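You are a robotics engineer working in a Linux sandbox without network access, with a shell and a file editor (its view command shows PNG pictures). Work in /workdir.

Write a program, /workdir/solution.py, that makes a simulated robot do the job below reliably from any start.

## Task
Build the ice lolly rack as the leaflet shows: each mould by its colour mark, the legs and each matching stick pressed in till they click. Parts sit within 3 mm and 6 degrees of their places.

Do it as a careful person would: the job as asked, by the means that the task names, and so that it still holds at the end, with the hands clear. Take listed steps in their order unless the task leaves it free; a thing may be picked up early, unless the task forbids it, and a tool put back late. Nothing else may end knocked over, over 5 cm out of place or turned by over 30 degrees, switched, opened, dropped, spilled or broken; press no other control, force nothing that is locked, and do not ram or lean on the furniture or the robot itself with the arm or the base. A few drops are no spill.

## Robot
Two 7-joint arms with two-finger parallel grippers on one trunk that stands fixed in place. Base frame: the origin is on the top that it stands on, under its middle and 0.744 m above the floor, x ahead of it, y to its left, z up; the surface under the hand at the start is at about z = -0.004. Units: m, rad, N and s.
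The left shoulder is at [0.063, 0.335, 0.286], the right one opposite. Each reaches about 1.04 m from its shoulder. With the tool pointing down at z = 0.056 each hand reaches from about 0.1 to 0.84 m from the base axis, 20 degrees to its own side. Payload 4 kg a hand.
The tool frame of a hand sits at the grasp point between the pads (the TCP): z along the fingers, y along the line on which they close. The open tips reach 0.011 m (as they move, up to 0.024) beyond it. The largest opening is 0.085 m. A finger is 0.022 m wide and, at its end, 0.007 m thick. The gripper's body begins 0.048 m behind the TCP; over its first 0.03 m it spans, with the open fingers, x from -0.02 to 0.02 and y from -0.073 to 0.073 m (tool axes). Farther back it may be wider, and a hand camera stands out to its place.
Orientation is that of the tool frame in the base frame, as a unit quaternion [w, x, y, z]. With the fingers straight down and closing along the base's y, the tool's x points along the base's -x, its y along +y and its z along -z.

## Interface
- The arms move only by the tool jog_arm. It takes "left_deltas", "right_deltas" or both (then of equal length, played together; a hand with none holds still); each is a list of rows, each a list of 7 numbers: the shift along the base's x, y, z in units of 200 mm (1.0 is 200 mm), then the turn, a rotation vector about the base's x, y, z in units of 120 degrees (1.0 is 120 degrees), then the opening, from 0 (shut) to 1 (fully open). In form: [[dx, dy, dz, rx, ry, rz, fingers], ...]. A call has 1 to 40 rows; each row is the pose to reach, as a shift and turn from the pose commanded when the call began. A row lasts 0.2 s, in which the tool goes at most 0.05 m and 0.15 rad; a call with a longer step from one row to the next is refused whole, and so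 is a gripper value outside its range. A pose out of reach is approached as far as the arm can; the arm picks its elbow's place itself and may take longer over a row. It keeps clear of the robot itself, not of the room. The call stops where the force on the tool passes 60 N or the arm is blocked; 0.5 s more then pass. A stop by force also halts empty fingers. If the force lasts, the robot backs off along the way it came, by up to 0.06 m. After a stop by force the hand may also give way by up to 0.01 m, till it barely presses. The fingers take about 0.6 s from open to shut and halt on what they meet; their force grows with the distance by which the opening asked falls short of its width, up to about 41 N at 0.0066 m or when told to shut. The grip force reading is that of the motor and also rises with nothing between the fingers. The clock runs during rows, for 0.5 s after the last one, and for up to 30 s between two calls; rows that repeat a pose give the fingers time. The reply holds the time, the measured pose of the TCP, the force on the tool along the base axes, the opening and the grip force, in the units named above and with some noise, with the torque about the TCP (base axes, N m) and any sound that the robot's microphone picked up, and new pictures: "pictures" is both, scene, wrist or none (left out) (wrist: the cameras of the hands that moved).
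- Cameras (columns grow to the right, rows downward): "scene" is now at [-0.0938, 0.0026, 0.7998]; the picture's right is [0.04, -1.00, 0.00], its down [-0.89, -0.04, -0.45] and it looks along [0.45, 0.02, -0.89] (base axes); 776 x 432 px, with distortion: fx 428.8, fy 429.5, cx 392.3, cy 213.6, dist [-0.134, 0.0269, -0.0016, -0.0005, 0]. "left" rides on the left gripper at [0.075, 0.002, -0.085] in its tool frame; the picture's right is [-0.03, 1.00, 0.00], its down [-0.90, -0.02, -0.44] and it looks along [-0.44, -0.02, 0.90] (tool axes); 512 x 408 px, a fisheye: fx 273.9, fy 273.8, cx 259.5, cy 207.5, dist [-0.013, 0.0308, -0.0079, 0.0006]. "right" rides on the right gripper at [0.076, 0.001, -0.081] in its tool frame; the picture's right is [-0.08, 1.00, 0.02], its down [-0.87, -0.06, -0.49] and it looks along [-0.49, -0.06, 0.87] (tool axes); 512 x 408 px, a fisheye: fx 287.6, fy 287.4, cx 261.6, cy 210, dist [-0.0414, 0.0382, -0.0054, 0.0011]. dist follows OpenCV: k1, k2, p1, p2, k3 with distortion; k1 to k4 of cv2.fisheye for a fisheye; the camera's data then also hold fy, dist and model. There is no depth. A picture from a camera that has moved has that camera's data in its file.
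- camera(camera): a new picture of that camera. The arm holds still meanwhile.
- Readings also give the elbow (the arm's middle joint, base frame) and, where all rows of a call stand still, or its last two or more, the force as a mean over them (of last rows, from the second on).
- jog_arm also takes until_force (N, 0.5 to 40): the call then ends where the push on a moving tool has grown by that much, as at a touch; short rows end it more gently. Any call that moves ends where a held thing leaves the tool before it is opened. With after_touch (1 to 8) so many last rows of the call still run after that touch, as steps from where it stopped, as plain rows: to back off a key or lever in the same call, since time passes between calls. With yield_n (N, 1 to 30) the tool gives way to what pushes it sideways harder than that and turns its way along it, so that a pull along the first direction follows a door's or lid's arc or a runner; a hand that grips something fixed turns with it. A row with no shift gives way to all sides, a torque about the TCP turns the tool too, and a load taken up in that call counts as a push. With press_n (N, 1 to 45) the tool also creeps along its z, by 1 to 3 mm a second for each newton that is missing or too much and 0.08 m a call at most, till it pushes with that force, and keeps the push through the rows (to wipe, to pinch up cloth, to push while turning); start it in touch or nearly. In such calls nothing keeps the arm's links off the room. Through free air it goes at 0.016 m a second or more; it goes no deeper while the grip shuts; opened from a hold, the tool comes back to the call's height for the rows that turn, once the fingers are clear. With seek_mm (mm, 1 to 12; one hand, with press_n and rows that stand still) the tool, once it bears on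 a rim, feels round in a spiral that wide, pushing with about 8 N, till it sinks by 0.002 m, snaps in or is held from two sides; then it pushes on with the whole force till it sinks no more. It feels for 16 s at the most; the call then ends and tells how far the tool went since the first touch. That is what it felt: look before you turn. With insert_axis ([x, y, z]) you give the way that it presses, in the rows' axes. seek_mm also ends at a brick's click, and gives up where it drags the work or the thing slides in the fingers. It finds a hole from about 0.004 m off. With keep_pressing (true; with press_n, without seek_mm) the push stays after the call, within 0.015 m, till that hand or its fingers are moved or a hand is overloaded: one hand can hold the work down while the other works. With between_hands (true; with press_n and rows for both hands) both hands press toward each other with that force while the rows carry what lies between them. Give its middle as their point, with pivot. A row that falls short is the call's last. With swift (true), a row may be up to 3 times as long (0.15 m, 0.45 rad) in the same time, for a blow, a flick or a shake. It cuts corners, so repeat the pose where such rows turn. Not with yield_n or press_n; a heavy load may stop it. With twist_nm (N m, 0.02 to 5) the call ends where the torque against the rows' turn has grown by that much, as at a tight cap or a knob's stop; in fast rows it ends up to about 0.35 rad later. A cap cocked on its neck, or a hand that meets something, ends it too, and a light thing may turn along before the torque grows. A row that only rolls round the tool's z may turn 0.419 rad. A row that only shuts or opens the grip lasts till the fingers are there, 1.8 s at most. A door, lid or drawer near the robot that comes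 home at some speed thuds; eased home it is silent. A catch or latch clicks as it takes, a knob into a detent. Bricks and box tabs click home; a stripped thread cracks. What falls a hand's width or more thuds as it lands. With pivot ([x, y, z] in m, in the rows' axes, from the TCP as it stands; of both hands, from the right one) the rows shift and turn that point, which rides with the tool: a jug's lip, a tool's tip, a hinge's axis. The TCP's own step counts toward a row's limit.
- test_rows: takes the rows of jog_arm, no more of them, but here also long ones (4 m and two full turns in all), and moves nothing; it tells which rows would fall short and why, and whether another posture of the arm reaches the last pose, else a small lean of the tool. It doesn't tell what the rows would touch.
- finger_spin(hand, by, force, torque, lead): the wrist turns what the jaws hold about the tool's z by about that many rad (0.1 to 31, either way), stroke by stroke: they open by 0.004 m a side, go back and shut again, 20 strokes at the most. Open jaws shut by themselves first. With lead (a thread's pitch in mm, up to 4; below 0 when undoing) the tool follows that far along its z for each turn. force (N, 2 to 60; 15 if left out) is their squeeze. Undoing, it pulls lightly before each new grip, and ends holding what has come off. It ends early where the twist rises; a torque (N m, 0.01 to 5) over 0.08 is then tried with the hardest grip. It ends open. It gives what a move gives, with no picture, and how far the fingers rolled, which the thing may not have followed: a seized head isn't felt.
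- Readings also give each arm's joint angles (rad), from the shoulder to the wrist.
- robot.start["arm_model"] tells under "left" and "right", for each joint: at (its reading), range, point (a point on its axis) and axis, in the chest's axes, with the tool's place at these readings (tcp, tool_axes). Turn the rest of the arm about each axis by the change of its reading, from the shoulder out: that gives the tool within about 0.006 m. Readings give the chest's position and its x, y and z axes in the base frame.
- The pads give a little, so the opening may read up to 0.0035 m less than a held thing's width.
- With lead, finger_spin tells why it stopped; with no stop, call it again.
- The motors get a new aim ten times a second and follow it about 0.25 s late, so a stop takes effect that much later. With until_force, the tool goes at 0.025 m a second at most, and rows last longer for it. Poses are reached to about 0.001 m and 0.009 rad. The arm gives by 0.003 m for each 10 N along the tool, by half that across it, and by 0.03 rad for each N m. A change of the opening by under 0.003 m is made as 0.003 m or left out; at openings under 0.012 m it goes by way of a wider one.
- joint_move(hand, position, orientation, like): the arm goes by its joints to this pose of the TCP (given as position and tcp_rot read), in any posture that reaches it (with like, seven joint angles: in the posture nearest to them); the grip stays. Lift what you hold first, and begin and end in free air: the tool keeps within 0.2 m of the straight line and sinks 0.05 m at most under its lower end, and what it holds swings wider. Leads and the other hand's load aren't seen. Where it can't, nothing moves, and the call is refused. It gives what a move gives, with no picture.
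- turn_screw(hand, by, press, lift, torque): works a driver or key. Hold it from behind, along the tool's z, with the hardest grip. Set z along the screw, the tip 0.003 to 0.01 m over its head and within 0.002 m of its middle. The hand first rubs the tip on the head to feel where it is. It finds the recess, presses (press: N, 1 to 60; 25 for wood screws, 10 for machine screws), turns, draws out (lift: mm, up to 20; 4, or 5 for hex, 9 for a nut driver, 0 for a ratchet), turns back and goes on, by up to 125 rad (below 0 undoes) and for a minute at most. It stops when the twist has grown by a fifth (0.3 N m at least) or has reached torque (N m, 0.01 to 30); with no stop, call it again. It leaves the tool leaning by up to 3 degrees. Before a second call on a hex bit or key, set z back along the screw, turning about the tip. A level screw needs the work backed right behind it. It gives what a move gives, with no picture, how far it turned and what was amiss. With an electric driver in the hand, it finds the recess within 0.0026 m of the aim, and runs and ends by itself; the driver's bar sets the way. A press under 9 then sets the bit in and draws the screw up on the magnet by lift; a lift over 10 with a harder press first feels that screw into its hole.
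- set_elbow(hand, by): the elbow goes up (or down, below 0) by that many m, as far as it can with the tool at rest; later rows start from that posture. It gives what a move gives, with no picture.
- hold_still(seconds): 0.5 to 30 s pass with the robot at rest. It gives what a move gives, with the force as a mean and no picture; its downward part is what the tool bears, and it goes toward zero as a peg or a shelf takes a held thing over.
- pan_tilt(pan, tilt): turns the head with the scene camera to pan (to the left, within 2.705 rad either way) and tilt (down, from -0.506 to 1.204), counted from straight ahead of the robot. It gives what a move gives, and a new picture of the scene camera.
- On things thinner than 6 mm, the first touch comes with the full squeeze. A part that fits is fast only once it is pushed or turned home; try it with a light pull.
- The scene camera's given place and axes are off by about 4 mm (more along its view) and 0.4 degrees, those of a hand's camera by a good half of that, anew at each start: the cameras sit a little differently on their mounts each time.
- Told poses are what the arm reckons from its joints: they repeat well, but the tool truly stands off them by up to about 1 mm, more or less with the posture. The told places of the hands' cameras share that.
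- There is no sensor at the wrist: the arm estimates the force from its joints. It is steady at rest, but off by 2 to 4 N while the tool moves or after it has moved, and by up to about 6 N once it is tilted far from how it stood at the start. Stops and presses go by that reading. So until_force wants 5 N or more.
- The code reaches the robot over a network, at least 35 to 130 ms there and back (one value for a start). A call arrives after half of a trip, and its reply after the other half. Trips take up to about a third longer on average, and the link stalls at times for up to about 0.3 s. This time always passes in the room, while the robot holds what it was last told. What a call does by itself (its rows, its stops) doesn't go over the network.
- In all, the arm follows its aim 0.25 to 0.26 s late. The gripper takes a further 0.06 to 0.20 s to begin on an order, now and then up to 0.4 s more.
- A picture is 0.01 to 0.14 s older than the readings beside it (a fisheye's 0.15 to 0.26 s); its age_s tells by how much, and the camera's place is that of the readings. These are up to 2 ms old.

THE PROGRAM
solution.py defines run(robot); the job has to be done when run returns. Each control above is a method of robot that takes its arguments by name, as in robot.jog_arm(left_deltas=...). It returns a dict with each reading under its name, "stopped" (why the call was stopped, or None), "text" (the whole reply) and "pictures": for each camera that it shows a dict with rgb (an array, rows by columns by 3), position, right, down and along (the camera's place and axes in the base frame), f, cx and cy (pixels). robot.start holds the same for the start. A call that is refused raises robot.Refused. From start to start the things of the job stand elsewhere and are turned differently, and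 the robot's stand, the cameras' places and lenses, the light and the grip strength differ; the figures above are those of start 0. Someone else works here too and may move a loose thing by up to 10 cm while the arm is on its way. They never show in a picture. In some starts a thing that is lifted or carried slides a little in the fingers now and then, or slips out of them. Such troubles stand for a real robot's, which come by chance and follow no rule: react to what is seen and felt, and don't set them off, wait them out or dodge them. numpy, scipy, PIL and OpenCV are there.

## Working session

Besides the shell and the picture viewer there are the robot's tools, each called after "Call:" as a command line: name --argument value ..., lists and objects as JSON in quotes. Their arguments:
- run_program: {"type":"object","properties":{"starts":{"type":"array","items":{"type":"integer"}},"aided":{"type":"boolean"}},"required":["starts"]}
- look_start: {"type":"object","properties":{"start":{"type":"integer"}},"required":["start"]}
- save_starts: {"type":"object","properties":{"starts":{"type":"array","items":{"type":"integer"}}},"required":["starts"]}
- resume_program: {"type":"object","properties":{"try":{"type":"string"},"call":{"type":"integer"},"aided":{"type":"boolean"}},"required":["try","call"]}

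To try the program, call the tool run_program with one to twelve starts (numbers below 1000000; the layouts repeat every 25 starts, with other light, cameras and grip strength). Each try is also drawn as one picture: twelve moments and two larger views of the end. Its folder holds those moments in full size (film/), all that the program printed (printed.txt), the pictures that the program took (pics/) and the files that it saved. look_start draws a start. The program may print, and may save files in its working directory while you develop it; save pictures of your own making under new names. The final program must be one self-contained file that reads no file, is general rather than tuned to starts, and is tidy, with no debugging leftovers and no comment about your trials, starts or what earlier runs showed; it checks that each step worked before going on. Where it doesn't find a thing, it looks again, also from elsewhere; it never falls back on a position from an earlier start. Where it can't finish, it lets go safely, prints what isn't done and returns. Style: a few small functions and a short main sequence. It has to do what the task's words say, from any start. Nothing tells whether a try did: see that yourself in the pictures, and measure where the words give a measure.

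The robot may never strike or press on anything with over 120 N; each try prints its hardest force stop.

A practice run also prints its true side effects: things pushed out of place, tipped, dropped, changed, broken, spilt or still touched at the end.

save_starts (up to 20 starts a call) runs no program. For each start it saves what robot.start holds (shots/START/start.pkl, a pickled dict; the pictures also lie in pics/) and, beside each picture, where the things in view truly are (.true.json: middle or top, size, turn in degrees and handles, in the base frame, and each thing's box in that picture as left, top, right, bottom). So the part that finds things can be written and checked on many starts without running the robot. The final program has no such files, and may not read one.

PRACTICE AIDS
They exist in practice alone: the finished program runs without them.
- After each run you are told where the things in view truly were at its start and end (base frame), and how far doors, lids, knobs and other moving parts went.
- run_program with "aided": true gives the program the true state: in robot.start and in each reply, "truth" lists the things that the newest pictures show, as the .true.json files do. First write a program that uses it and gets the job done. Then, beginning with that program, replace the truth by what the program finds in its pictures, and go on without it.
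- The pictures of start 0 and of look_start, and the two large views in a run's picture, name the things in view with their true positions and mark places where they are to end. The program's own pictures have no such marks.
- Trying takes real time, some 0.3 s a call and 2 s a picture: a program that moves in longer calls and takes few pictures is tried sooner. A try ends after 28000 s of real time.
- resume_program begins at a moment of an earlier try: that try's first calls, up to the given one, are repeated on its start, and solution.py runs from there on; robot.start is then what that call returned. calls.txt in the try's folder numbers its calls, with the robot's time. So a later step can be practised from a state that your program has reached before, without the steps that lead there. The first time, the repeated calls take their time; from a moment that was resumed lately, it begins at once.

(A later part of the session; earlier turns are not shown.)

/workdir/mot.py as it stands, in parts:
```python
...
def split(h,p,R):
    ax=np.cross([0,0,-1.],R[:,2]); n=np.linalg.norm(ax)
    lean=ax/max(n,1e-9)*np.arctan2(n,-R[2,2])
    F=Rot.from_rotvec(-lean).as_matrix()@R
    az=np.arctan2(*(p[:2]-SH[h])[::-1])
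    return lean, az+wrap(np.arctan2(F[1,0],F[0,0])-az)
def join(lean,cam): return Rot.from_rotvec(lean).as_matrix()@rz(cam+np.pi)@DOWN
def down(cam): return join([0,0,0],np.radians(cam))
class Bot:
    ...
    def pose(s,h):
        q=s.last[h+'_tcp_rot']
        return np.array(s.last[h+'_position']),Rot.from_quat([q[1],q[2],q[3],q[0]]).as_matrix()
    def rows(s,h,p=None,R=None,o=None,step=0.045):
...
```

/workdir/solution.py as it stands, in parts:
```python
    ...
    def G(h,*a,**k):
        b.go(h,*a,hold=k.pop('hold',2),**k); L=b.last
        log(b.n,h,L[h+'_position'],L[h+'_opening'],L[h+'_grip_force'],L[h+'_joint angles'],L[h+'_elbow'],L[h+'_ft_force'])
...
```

View /workdir/v/m.png

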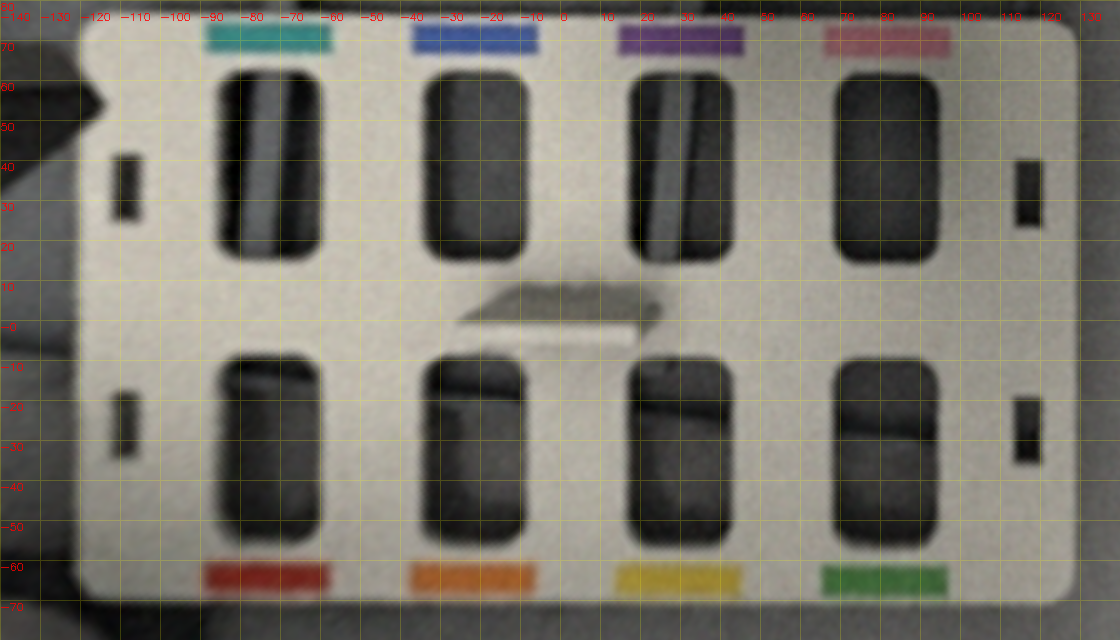

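```bash
cd /workdir
cat > p1_core.py <<'E'
"""Builds the ice lolly rack in the leaflet's order: legs, plate, moulds, sticks.

Things are found in the hand cameras' pictures by matching their shapes. The left
hand sets the legs and fetches the sticks, the right one sets the plate and the
moulds and takes over the sticks that were lying down.
"""
from itertools import product

import cv2
import numpy as np
from numpy.linalg import inv, norm
from scipy.spatial import ConvexHull
from scipy.spatial.transform import Rotation

MM = 0.001
HUES = {"teal": 178, "blue": 223, "purple": 273, "pink": 342,
        "red": 2, "orange": 23, "yellow": 46, "green": 112}
COLOURS = list(HUES)
HOLES = {colour: (52 * (k % 4) - 78, 36 if k < 4 else -36) for k, colour in enumerate(COLOURS)}


class Failed(Exception):
    """A step did not work."""


# ---------------------------------------------------------------- geometry

def pose(at=(0, 0, 0), turn=(0, 0, 0)):
    frame = np.eye(4)
    frame[:3, :3] = Rotation.from_rotvec(turn).as_matrix()
    frame[:3, 3] = at
    return frame


def level(at, yaw):
    return pose(at, (0, 0, yaw))


def raised(frame, by):
    return pose((0, 0, by)) @ frame


def apply(frame, points):
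    return np.asarray(points, float) @ frame[:3, :3].T + frame[:3, 3]


def unit(vectors):
    return vectors / (norm(vectors, axis=-1, keepdims=True) + 1e-12)


def wrap(angle, period=2 * np.pi):
    return (angle + period / 2) % period - period / 2


def bearing(vector):
    return np.arctan2(vector[1], vector[0])


def yaw_of(frame):
    return bearing(frame[:2, 0])


def tilt_of(frame):
    return np.arccos(np.clip(frame[2, 2], -1, 1))


def turn_of(frame):
    return Rotation.from_matrix(frame[:3, :3]).as_rotvec()


def ring(length, width, z, radius=0, at=(0, 0)):
    """Corners of a level, rounded rectangle, counter-clockwise."""
    corners = []
    for quarter, (sx, sy) in enumerate(((1, 1), (-1, 1), (-1, -1), (1, -1))):
        for angle in (quarter + np.linspace(0, 1, 4 if radius else 1)) * np.pi / 2:
            corners.append((at[0] + sx * (length / 2 - radius) + radius * np.cos(angle),
                            at[1] + sy * (width / 2 - radius) + radius * np.sin(angle), z))
    return np.array(corners)


def prism(length, width, bottom, top, radius=0, at=(0, 0)):
    return np.vstack([ring(length, width, z, radius, at) for z in (bottom, top)])


def box(xs, ys, zs):
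    return np.array(list(product(xs, ys, zs)), float)


def edge_samples(start, end, face, other_face, outward):
    """Rows of: point on the edge, its direction, the two face normals, the way out."""
    count = int(np.ceil(norm(end - start) / (3 * MM)))
    return [(start + (end - start) * (k + 0.5) / count, unit(end - start), face, other_face, outward)
            for k in range(count)]


class Solid:
    """A convex body."""

    def __init__(self, corners):
        self.hull = ConvexHull(corners)
        self.planes = np.unique(self.hull.equations.round(6), axis=0)

    def distance(self, points):
        return (points @ self.planes[:, :3].T + self.planes[:, 3]).max(-1)

    def hit(self, eye, rays):
        """How far each ray goes till it enters the body; inf if it misses."""
        slope = rays @ self.planes[:, :3].T + 1e-12
        reach = -(self.planes[:, :3] @ eye + self.planes[:, 3]) / slope
        enter = np.where(slope < 0, reach, 0).max(-1)
        return np.where(enter < np.where(slope > 0, reach, np.inf).min(-1), enter, np.inf)

    def edges(self):
        hull, rows = self.hull, []
        for face, neighbours in enumerate(hull.neighbors):
            for corner, other in enumerate(neighbours):
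                a, b = hull.equations[[face, other], :3]
                if face < other and a @ b < 0.9999:
                    rows += edge_samples(*hull.points[np.delete(hull.simplices[face], corner)], a, b, unit(a + b))
        return rows


class Shape:
    """Convex bodies and the rims of bright level faces (holes run clockwise), given in mm."""

    def __init__(self, bodies=(), rims=(), scale=1.0):
        self.solids = [Solid(corners * scale * MM) for corners in bodies]
        self.rims = [rim * scale * MM for rim in rims]
        self.samples = self.owner = None

    def distance(self, points):
        return np.min([solid.distance(points) for solid in self.solids], axis=0)

    def hit(self, eye, rays):
        return np.min([solid.hit(eye, rays) for solid in self.solids], axis=0)

    def sample(self):
        up = np.array([0, 0, 1.0])
        groups = [[row for rim in self.rims for a, b in zip(rim, np.roll(rim, -1, 0))
                   for row in edge_samples(a, b, up, -up, unit(np.cross(b - a, up)))]]
        groups += [solid.edges() for solid in self.solids]
        self.samples = np.array(sum(groups, []))
        self.owner = np.repeat(np.arange(len(groups)) - 1, [len(group) for group in groups])

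    def outline(self, eye):
        """Points, directions and ways out of the outline seen from the eye."""
        if self.samples is None:
            self.sample()
        sight = self.samples[:, 0] - eye
        grazing = (self.samples[:, 2] * sight).sum(1) * (self.samples[:, 3] * sight).sum(1) < 0
        samples, owner, sight = self.samples[grazing], self.owner[grazing], sight[grazing]
        limit = np.where(owner < 0, norm(sight, axis=1) - MM, 1e3)
        free = np.ones(len(samples), bool)
        for k, solid in enumerate(self.solids):
            free &= (owner == k) | (solid.hit(eye, unit(sight)) > limit)
        return samples[free, 0], samples[free, 1], samples[free, 4]


# ---------------------------------------------------------------- shapes

def tip_reach(opening):
    """How far the finger tips reach beyond the TCP, in mm, at an opening in mm."""
    return np.sqrt(57.15 ** 2 - (opening / 2 - 5) ** 2) - 32.5


def pad_boxes(opening):
    half, tip = opening / 2, tip_reach(opening)
    return [box((-11, 11), (side * half, side * (half + 7)), (tip - 37, tip)) for side in (1, -1)]


def gripper_boxes(opening):
    half, tip = opening / 2, tip_reach(opening)
    finger = [((-9, 9), (half + 7, half + 14), (tip - 40, tip - 5)),
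              ((-20, 20), (half + 1, half + 32), (tip - 60, tip - 38)),
              ((-20, 20), (10, 62 + half / 6), (-95, tip - 55))]
    return (pad_boxes(opening) + [box(*limits) * (1, side, 1) for limits in finger for side in (1, -1)]
            + [box((-36, 36), (-44, 44), (-140, -63))])


# ---------------------------------------------------------------- pictures

def sample(image, pixels):
    flat = pixels.reshape(len(pixels), -1, 2).astype(np.float32)
    return cv2.remap(image, flat, None, cv2.INTER_LINEAR).reshape(pixels.shape[:-1])


class View:
    """A fisheye picture, its camera's pose and how far each ray is free of known things."""

    COARSE = 4

    def __init__(self, picture, frame):
        self.frame = frame
        self.focal = np.array([picture["f"], picture["fy"]])
        self.centre = np.array([picture["cx"], picture["cy"]])
        self.lens = np.append(np.asarray(picture["dist"])[3::-1], 1)
        rgb = picture["rgb"].astype(np.float32)
        lit = rgb[::4, ::4].reshape(-1, 3)
        lit = lit[lit.mean(1) >= np.median(lit.mean(1))] + 1e-3
        self.rgb = (rgb / np.median(lit / lit.mean(1, keepdims=True), axis=0) / np.median(lit)).astype(np.float32)
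        self.channels = {}
        rows, columns = np.mgrid[:rgb.shape[0]:self.COARSE, :rgb.shape[1]:self.COARSE]
        self.rays = self.directions(np.dstack([columns, rows]) + (self.COARSE - 1) / 2)
        self.free = np.where(self.rays[..., 2] > 0.55, 10, 0).astype(np.float32)
        self.free[[0, -1]] = self.free[:, [0, -1]] = 0

    def directions(self, pixels):
        flat = (pixels - self.centre) / self.focal
        angle = radius = norm(flat, axis=-1, keepdims=True)
        for _ in range(6):
            angle = radius / np.polyval(self.lens, angle ** 2)
        return np.concatenate([unit(flat) * np.sin(angle), np.cos(angle)], -1)

    def project(self, points):
        local = (points - self.frame[:3, 3]) @ self.frame[:3, :3]
        radius = np.hypot(local[..., :1], local[..., 1:2]) + 1e-12
        angle = np.arctan2(radius, local[..., 2:])
        return self.centre + self.focal * local[..., :2] * (angle * np.polyval(self.lens, angle ** 2) / radius)

    def hide_behind(self, shape, frame):
        local = inv(frame) @ self.frame
        depth = np.minimum(shape.hit(local[:3, 3], self.rays @ local[:3, :3].T), 10).astype(np.float32)
        self.free = np.minimum(self.free, cv2.erode(depth, np.ones((2, 2))))

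    def sees(self, points, pixels):
        column, row = np.moveaxis(np.clip(pixels // self.COARSE, 0, np.array(self.free.shape[::-1]) - 1), -1, 0)
        return norm(points - self.frame[:3, 3], axis=-1) < self.free[row.astype(int), column.astype(int)]

    def channel(self, name):
        if name not in self.channels:
            self.channels[name] = make_channel(self, name).astype(np.float32)
        return self.channels[name]


def make_channel(view, name):
    """A picture of how much each pixel looks like what the name says."""
    if name == "white":
        return view.rgb.min(2)
    if name == "dark":
        return -view.rgb.max(2)
    smooth = cv2.GaussianBlur(view.rgb, (0, 0), 0.7)
    hue, saturation, value = cv2.split(cv2.cvtColor(smooth, cv2.COLOR_RGB2HSV))
    purity = saturation * value / (value + 0.1)
    if name == "coloured":
        return purity
    off = np.abs(wrap(hue - HUES[name], 360))
    rival = np.min([np.abs(wrap(hue - HUES[other], 360)) for other in HUES if other != name], axis=0)
    return purity * np.clip((rival - off) / 8 + 0.75, 0, 1) * np.clip((35 - off) / 10, 0, 1)


# ---------------------------------------------------------------- fitting outlines

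def match_edges(shape, frame, view, channel, reach):
    """For each outline point in sight: its place, its pull on the picture, the gap to the nearest edge."""
    points, along, out = shape.outline(apply(inv(frame), view.frame[:3, 3]))
    points = apply(frame, points)
    pixels = view.project(points)
    seen = view.sees(points, pixels)
    if not seen.any():
        return np.zeros((0, 3)), np.zeros((0, 3)), np.zeros(0)
    points, pixels = points[seen], pixels[seen]
    slopes = (view.project(points[:, None] + 1e-5 * np.eye(3)) - pixels[:, None]) / 1e-5
    along, out = (np.einsum("ni,nij->nj", way[seen] @ frame[:3, :3].T, slopes) for way in (along, out))
    normal = unit(along[:, ::-1] * (1, -1))
    normal *= np.where((normal * out).sum(1) < 0, -1, 1)[:, None]
    steps = np.arange(-reach - 3, reach + 3.1, 0.5)
    profile = sample(view.channel(channel), pixels[:, None] + steps[:, None] * normal[:, None])
    fall = cv2.GaussianBlur(profile[:, :-2] - profile[:, 2:], (5, 1), 1.0)
    inside, outside = profile[:, :-12], profile[:, 12:]
    valid = inside - outside > (np.maximum(0.12, outside) if channel in HUES else 0.06)
    score = fall[:, 5:-5] * valid * np.exp(-(steps[6:-6] / reach) ** 2)
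    best, each = score.argmax(1) + 5, np.arange(len(points))
    before, peak, after = (fall[each, best + k] for k in (-1, 0, 1))
    gap = steps[best + 1] + np.clip(0.25 * (after - before) / np.maximum(2 * peak - before - after, 1e-6), -1, 1)
    return points, np.einsum("nij,nj->ni", slopes, normal), np.where(score.max(1) > 0.01, gap, 1e3)


def fit(shape, frame, views, channel, slack, reaches=(8, 6, 4, 3, 2, 2)):
    """Moves a shape onto its edges in the views; gives its pose and the share of its outline found.

    slack: how far it may shift (x, y, z), turn (about x, y, z) and grow.
    """
    slack, moved, support = np.append(slack, 0.3), np.zeros(8), 0.0
    for reach in reaches:
        points, pull, gap = map(np.concatenate, zip(*(match_edges(shape, frame, v, channel, reach) for v in views)))
        if len(gap) < 10:
            return frame, 0.0
        arm = points - frame[:3, 3]
        jacobian = np.column_stack([pull, np.cross(arm, pull), (arm * pull).sum(1), np.ones(len(gap))]) * slack
        step = np.zeros(8)
        for width in (1.5 * reach, reach, 0.75 * reach):
            weight = np.clip(1 - ((gap - jacobian @ step) / width) ** 2, 0, 1) ** 2 / reach
            weighted = jacobian.T * weight
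            step = np.linalg.solve(weighted @ jacobian + np.eye(8), weighted @ gap - moved)
        moved += step
        support = np.mean(np.abs(gap - jacobian @ step) < 1.2)
        change = step * slack
        at = frame[:3, 3] + change[:3]
        frame = pose(turn=change[3:6]) @ frame @ np.diag([1 + change[6]] * 3 + [1])
        frame[:3, 3] = at
    return frame, support
E
cat > dev.py <<'E'
import glob,pickle,sys,time,os
src=''.join(open(f).read()+'\n\n' for f in sorted(glob.glob('/workdir/p[0-9]_*.py')))
open('/workdir/_all.py','w').write(src)
from _all import *
np.set_printoptions(suppress=True,precision=4,linewidth=200)
def load(f): return pickle.load(open(sorted(glob.glob(f))[0],'rb'))
def told(P):
    T=np.eye(4); T[:3,:3]=Rotation.from_matrix(np.column_stack([P['right'],P['down'],P['along']])).as_matrix(); T[:3,3]=P['position']; return T
def tool(P):
    T=np.eye(4); T[:3,3],T[:3,:3]=P['tool']; return T
def draw(view,items,scale=2,gain=130):
    i=cv2.resize(np.clip(view.rgb*gain,0,255).astype(np.uint8)[...,::-1],None,fx=scale,fy=scale,interpolation=cv2.INTER_CUBIC).copy()
    for shape,frame in items:
        p=apply(frame,shape.outline(apply(inv(frame),view.frame[:3,3]))[0]); uv=view.project(p); ok=view.sees(p,uv)
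        for (u,v),k in zip((uv+0.5)*scale-0.5,ok):
            if abs(u)<5000 and abs(v)<5000: cv2.circle(i,(int(round(u)),int(round(v))),1 if scale>1.5 else 0,(0,255,255) if k else (255,0,255),-1)
    return i
def sheet(ims,cols,out='v/m.png'):
    h=max(i.shape[0] for i in ims); w=max(i.shape[1] for i in ims); M=np.zeros(((len(ims)+cols-1)//cols*h,cols*w,3),np.uint8)
    for k,i in enumerate(ims): M[k//cols*h:k//cols*h+i.shape[0],k%cols*w:k%cols*w+i.shape[1]]=i if i.ndim==3 else i[...,None]
    cv2.imwrite(out,M)
def label(i,t): i=np.ascontiguousarray(i); cv2.putText(i,str(t),(3,14),0,0.5,(0,0,255),2); return i
GOOD=[s for s in range(100,125) if s not in (114,117,122)]
E
python3 - <<'E'
from dev import *
ims=[]
for s in (100,109):
    P=load(f'runs/00[678]_start{s}/p003*'); M=inv(tool(P))@told(P); v=View(P,M)
    ims.append(draw(v,[(Shape(pad_boxes(85)),np.eye(4))],3,300)[600:1100,200:1400])
    if s==109: ims.append(draw(v,[(Shape(gripper_boxes(85)),np.eye(4))],2,200)[350:])
sheet(ims,1)
E
```

```text
(no output)
```

View /workdir/v/m.png

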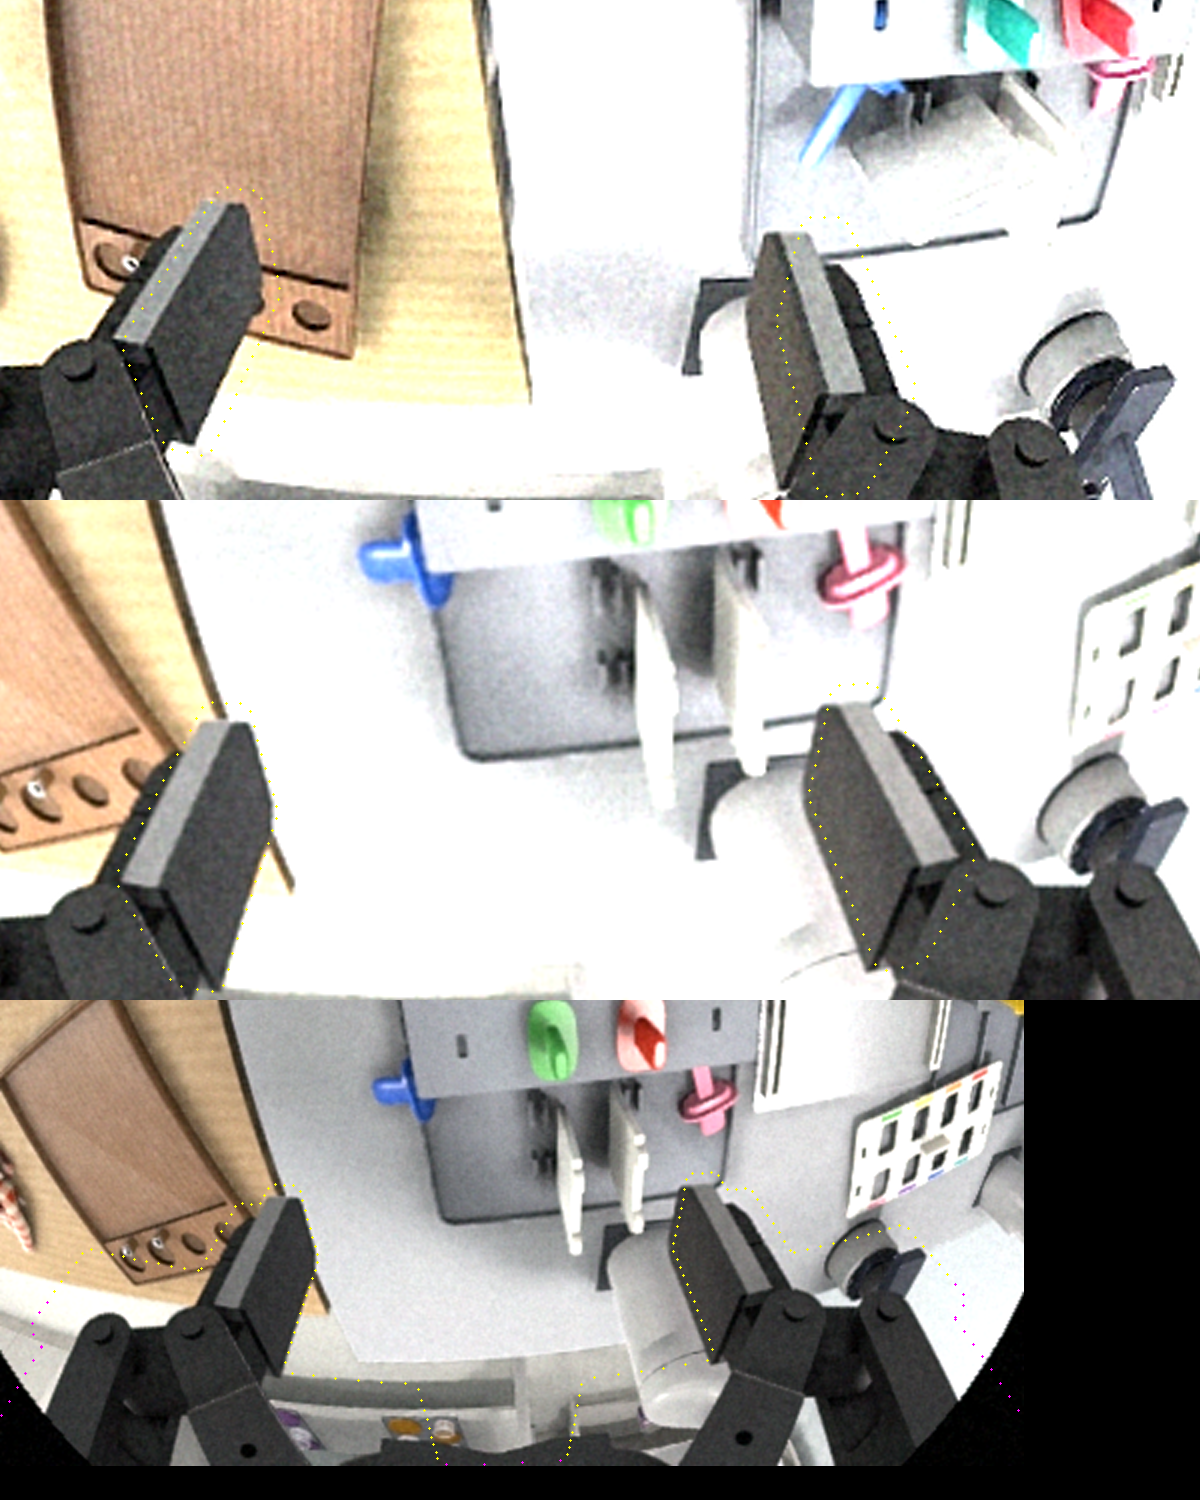

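```bash
cd /workdir; cat > shapes0.py <<'E'
from dev import *
def plate_rims():
    holes=[ring(27,49,0,9,at) for at in HOLES.values()]
    marks=[ring(32,8,0,0,(x,np.sign(y)*68)) for x,y in HOLES.values()]
    slots=[ring(7,17,0,0,at) for at in product((-114,114),(-30,30))]
    return [r[::-1] for r in holes+marks+slots]
def mkview(P,fix=np.eye(4)):
    v=View(P,told(P)@fix); v.told=told(P); v.tool=tool(P); v.hide_behind(Shape(gripper_boxes(P.get('opening',0.085)*1000)),v.tool); return v
def ba(shape,T,views,ch,n=5):
    fix=np.eye(4); acc=np.zeros(14)
    sl=np.array([.01]*3+[.1]*3+[.05,0.5]+[.003]*3+[.005]*3)
    for reach in (6,4,3,2,2,2):
        J=[];G=[]
        for v in views:
            v.frame=v.told@fix
            p,pull,gap=match_edges(shape,T,v,ch,reach); arm=p-T[:3,3]; Rc=v.frame[:3,:3]
            J.append(np.column_stack([pull,np.cross(arm,pull),(arm*pull).sum(1),np.ones(len(gap)),-pull@Rc,-np.cross(p-v.frame[:3,3],pull)@Rc])*sl); G.append(gap)
        J=np.vstack(J);G=np.concatenate(G); st=np.zeros(14)
        for w in (1.5*reach,reach,.75*reach):
            W=np.clip(1-((G-J@st)/w)**2,0,1)**2; st=np.linalg.solve(J.T*W@J+np.eye(14),J.T*W@G-acc)
        acc+=st; c=st*sl; at=T[:3,3]+c[:3]; T=pose(turn=c[3:6])@T@np.diag([1+c[6]]*3+[1]); T[:3,3]=at; fix=fix@pose(c[8:11],c[11:])
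    r=G-J@st
    return T,fix,np.mean(abs(r)<1.2),np.std(r[abs(r)<1.2]),c[7]
E
cat > t1.py <<'E'
from shapes0 import *
PL=Shape(rims=plate_rims()); out={}
for s in GOOD:
    Ps=[load(f) for f in sorted(glob.glob(f'runs/00[678]_start{s}/p0*_right.pkl'))][1:6]
    t=[t for t in Ps[2]['truth'] if 'plate' in t['name']][0]; sc=t['size'][0]/0.252
    vs=[mkview(P) for P in Ps]
    T=level(np.array(t['centre'])-[0,0,0.009],np.radians(t['yaw']))@np.diag([sc]*3+[1])
    T,sup=fit(PL,T,vs,'white',[.01]*3+[.1]*3+[.02],(12,10,8,6,4,3))
    T,fix,sup2,sd,bias=ba(PL,T,vs,'white'); out[s]=fix
    print(s,f'{sup:.2f} {sup2:.2f} sd {sd:.2f} b {bias:.2f} scale {norm(T[:3,0])/sc:.4f}',(fix[:3,3]*1000).round(1),np.degrees(turn_of(fix)).round(2),((apply(T,[0,0,0.009])-t['centre'])*1000).round(1))
pickle.dump(out,open('fix_ba.pkl','wb'))
E
time python3 t1.py
```

```text
100 0.63 0.97 sd 0.32 b 0.06 scale 1.0025 [ 1.7  1.1 -1.4] [-0.07  0.26  0.33] [ 0.   0.4 -1.3]
101 0.68 0.93 sd 0.31 b -0.03 scale 1.0003 [1.3 2.2 2. ] [ 0.02  0.04 -0.22] [ 0.1  0.3 -4.4]
102 0.83 0.97 sd 0.38 b 0.22 scale 1.0011 [-0.5 -1.7  7.5] [-0.2   0.    0.22] [-0.3  0.3 -4.6]
103 0.69 0.96 sd 0.33 b 0.09 scale 1.0015 [-0.1 -3.1 -4.7] [ 0.42  0.11 -0.18] [-0.3  0.3 -6.3]
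104 0.68 0.93 sd 0.37 b 0.30 scale 1.0034 [-1.4  3.   2.9] [-0.06  0.13 -0.06] [ 0.9  0.3 -1. ]
105 0.79 0.97 sd 0.34 b 0.17 scale 1.0014 [-1.9  0.9  4.9] [-0.1   0.33 -0.04] [-0.2 -0.7 -7.1]
106 0.86 0.97 sd 0.31 b 0.13 scale 1.0007 [1.1 1.  0.7] [-0.3  -0.07 -0.09] [ 0.3 -0.1 -1.4]
107 0.56 0.95 sd 0.30 b -0.02 scale 1.0000 [ 1.3 -3.2 -1.1] [-0.05  0.15  0.09] [ 0.3 -0.3 -4. ]
108 0.60 0.96 sd 0.31 b 0.15 scale 0.9985 [ 3.1 -0.5 -1.1] [-0.22  0.11 -0.1 ] [ 0.2  0.1 -0.9]
109 0.64 0.96 sd 0.33 b 0.08 scale 1.0007 [ 1.4 -0.9 -0.6] [0.2  0.05 0.12] [-0.8  0.2 -5. ]
110 0.62 0.96 sd 0.36 b -0.02 scale 1.0002 [-1.3  1.7  3. ] [-0.36 -0.01 -0.24] [ 0.2 -0.2 -0.5]
111 0.52 0.95 sd 0.28 b 0.15 scale 1.0023 [-1.2  3.6  4.1] [-0.25 -0.2   0.15] [ 0.9  0.2 -2.4]
112 0.76 0.96 sd 0.30 b 0.11 scale 1.0024 [ 1.  -1.6 -1.4] [-0.3   0.13 -0.2 ] [ 0.6 -0.7 -1.9]
113 0.66 0.97 sd 0.34 b 0.20 scale 1.0011 [ 1.1 -1.4  2.8] [-0.34  0.19 -0.2 ] [ 0.4 -0.1 -3.7]
115 0.48 0.95 sd 0.30 b -0.02 scale 0.9982 [ 1.8  1.7 -2. ] [0.06 0.11 0.28] [ 0.  -0.4 -1.3]
116 0.88 0.94 sd 0.36 b 0.02 scale 0.9984 [-1.3 -2.2  4.4] [-0.44  0.21  0.22] [ 0.2 -0.1 -3. ]
118 0.57 0.97 sd 0.30 b 0.24 scale 1.0000 [-3.1 -2.3 -0.5] [-0.13  0.1  -0.03] [ 0.   0.1 -5.8]
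119 0.75 0.96 sd 0.32 b 0.07 scale 0.9993 [-1.5  0.3  2.8] [-0.11  0.08  0.14] [-0.3 -0.7 -1.9]
120 0.81 0.96 sd 0.35 b 0.22 scale 0.9984 [-1.5 -2.8  1.4] [-0.12  0.19 -0.08] [-0.3 -0.6 -6.5]
121 0.75 0.95 sd 0.30 b 0.19 scale 1.0011 [-0.4  3.8  3.1] [ 0.01 -0.05 -0.04] [ 0.3 -0.3 -1. ]
123 0.71 0.97 sd 0.31 b 0.07 scale 1.0033 [ 2.4 -0.2  0.4] [-0.19 -0.07  0.  ] [ 0.7 -0.6 -3.9]
124 0.51 0.97 sd 0.36 b 0.13 scale 1.0015 [2.  2.  0.2] [-0.32  0.17 -0.16] [0.4 0.3 0.9]
real	0m4.927s
user	0m5.003s
sys	0m0.084s
```

```bash
cd /workdir; cat > t2.py <<'E'
from shapes0 import *
FX=pickle.load(open('fix_ba.pkl','rb'))
dz=dict(zip(GOOD,[-1.3,-4.4,-4.6,-6.3,-1,-7.1,-1.4,-4,-.9,-5,-.5,-2.4,-1.9,-3.7,-1.3,-3,-5.8,-1.9,-6.5,-1,-3.9,.9]))
ACROSS=pose(turn=(np.pi/2,0,0))
A=[];ims=[]
for s in GOOD:
    Ps=[load(f) for f in sorted(glob.glob(f'runs/00[678]_start{s}/p0*_right.pkl'))][0:6]
    Ms=[inv(tool(P))@told(P) for P in Ps]; M=np.mean(Ms,0)@FX[s]
    vs=[View(P,M) for P in Ps]
    sh=Shape(rims=[ring(22,37,z,4,(0,11-18.5)) for z in (-42.6,42.6)])
    T,sup=fit(sh,ACROSS,vs,'dark',[.004]*3+[0]*3+[0],(14,10,8,6,4,3,2,2))
    print(s,f'{sup:.2f}',(T[:3,3]*1000).round(2),dz[s],round(T[2,3]*1000+dz[s],1)); A.append([*T[:3,3]*1000,T[2,3]*1000+dz[s]])
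    if s in (100,109): ims.append(draw(vs[1],[(sh,T)],3,300)[600:1100,200:1400])
print(np.mean(A,0),np.std(A,0)); sheet(ims,1)
E
python3 t2.py
```

```text
100 0.72 [ 1.92  0.16 -1.2 ] -1.3 -2.5
101 0.63 [ 1.48 -0.05  2.5 ] -4.4 -1.9
102 0.76 [1.92 0.23 2.17] -4.6 -2.4
103 0.71 [1.23 0.29 3.19] -6.3 -3.1
104 0.75 [ 1.5  -0.33 -2.19] -1 -3.2
105 0.76 [1.93 0.11 4.5 ] -7.1 -2.6
106 0.66 [ 1.48  0.27 -0.28] -1.4 -1.7
107 0.75 [1.2  0.46 1.99] -4 -2.0
108 0.74 [ 1.61  0.29 -0.73] -0.9 -1.6
109 0.65 [1.03 0.21 3.77] -5 -1.2
110 0.49 [ 0.94  0.13 -2.1 ] -0.5 -2.6
111 0.80 [ 1.58  0.48 -0.09] -2.4 -2.5
112 0.75 [1.52 0.06 0.1 ] -1.9 -1.8
113 0.73 [1.9  0.01 1.32] -3.7 -2.4
115 0.72 [ 1.35  0.15 -0.52] -1.3 -1.8
116 0.62 [1.63 0.18 1.15] -3 -1.8
118 0.76 [ 2.08 -0.15  3.74] -5.8 -2.1
119 0.66 [ 1.16  0.38 -0.05] -1.9 -2.0
120 0.72 [1.04 0.   4.7 ] -6.5 -1.8
121 0.75 [ 0.77 -0.07 -0.77] -1 -1.8
123 0.77 [1.63 0.28 1.91] -3.9 -2.0
124 0.74 [ 1.45  0.12 -3.25] 0.9 -2.4
[ 1.4716  0.1458  0.9022 -2.1432] [0.3478 0.1916 2.2073 0.4719]
```

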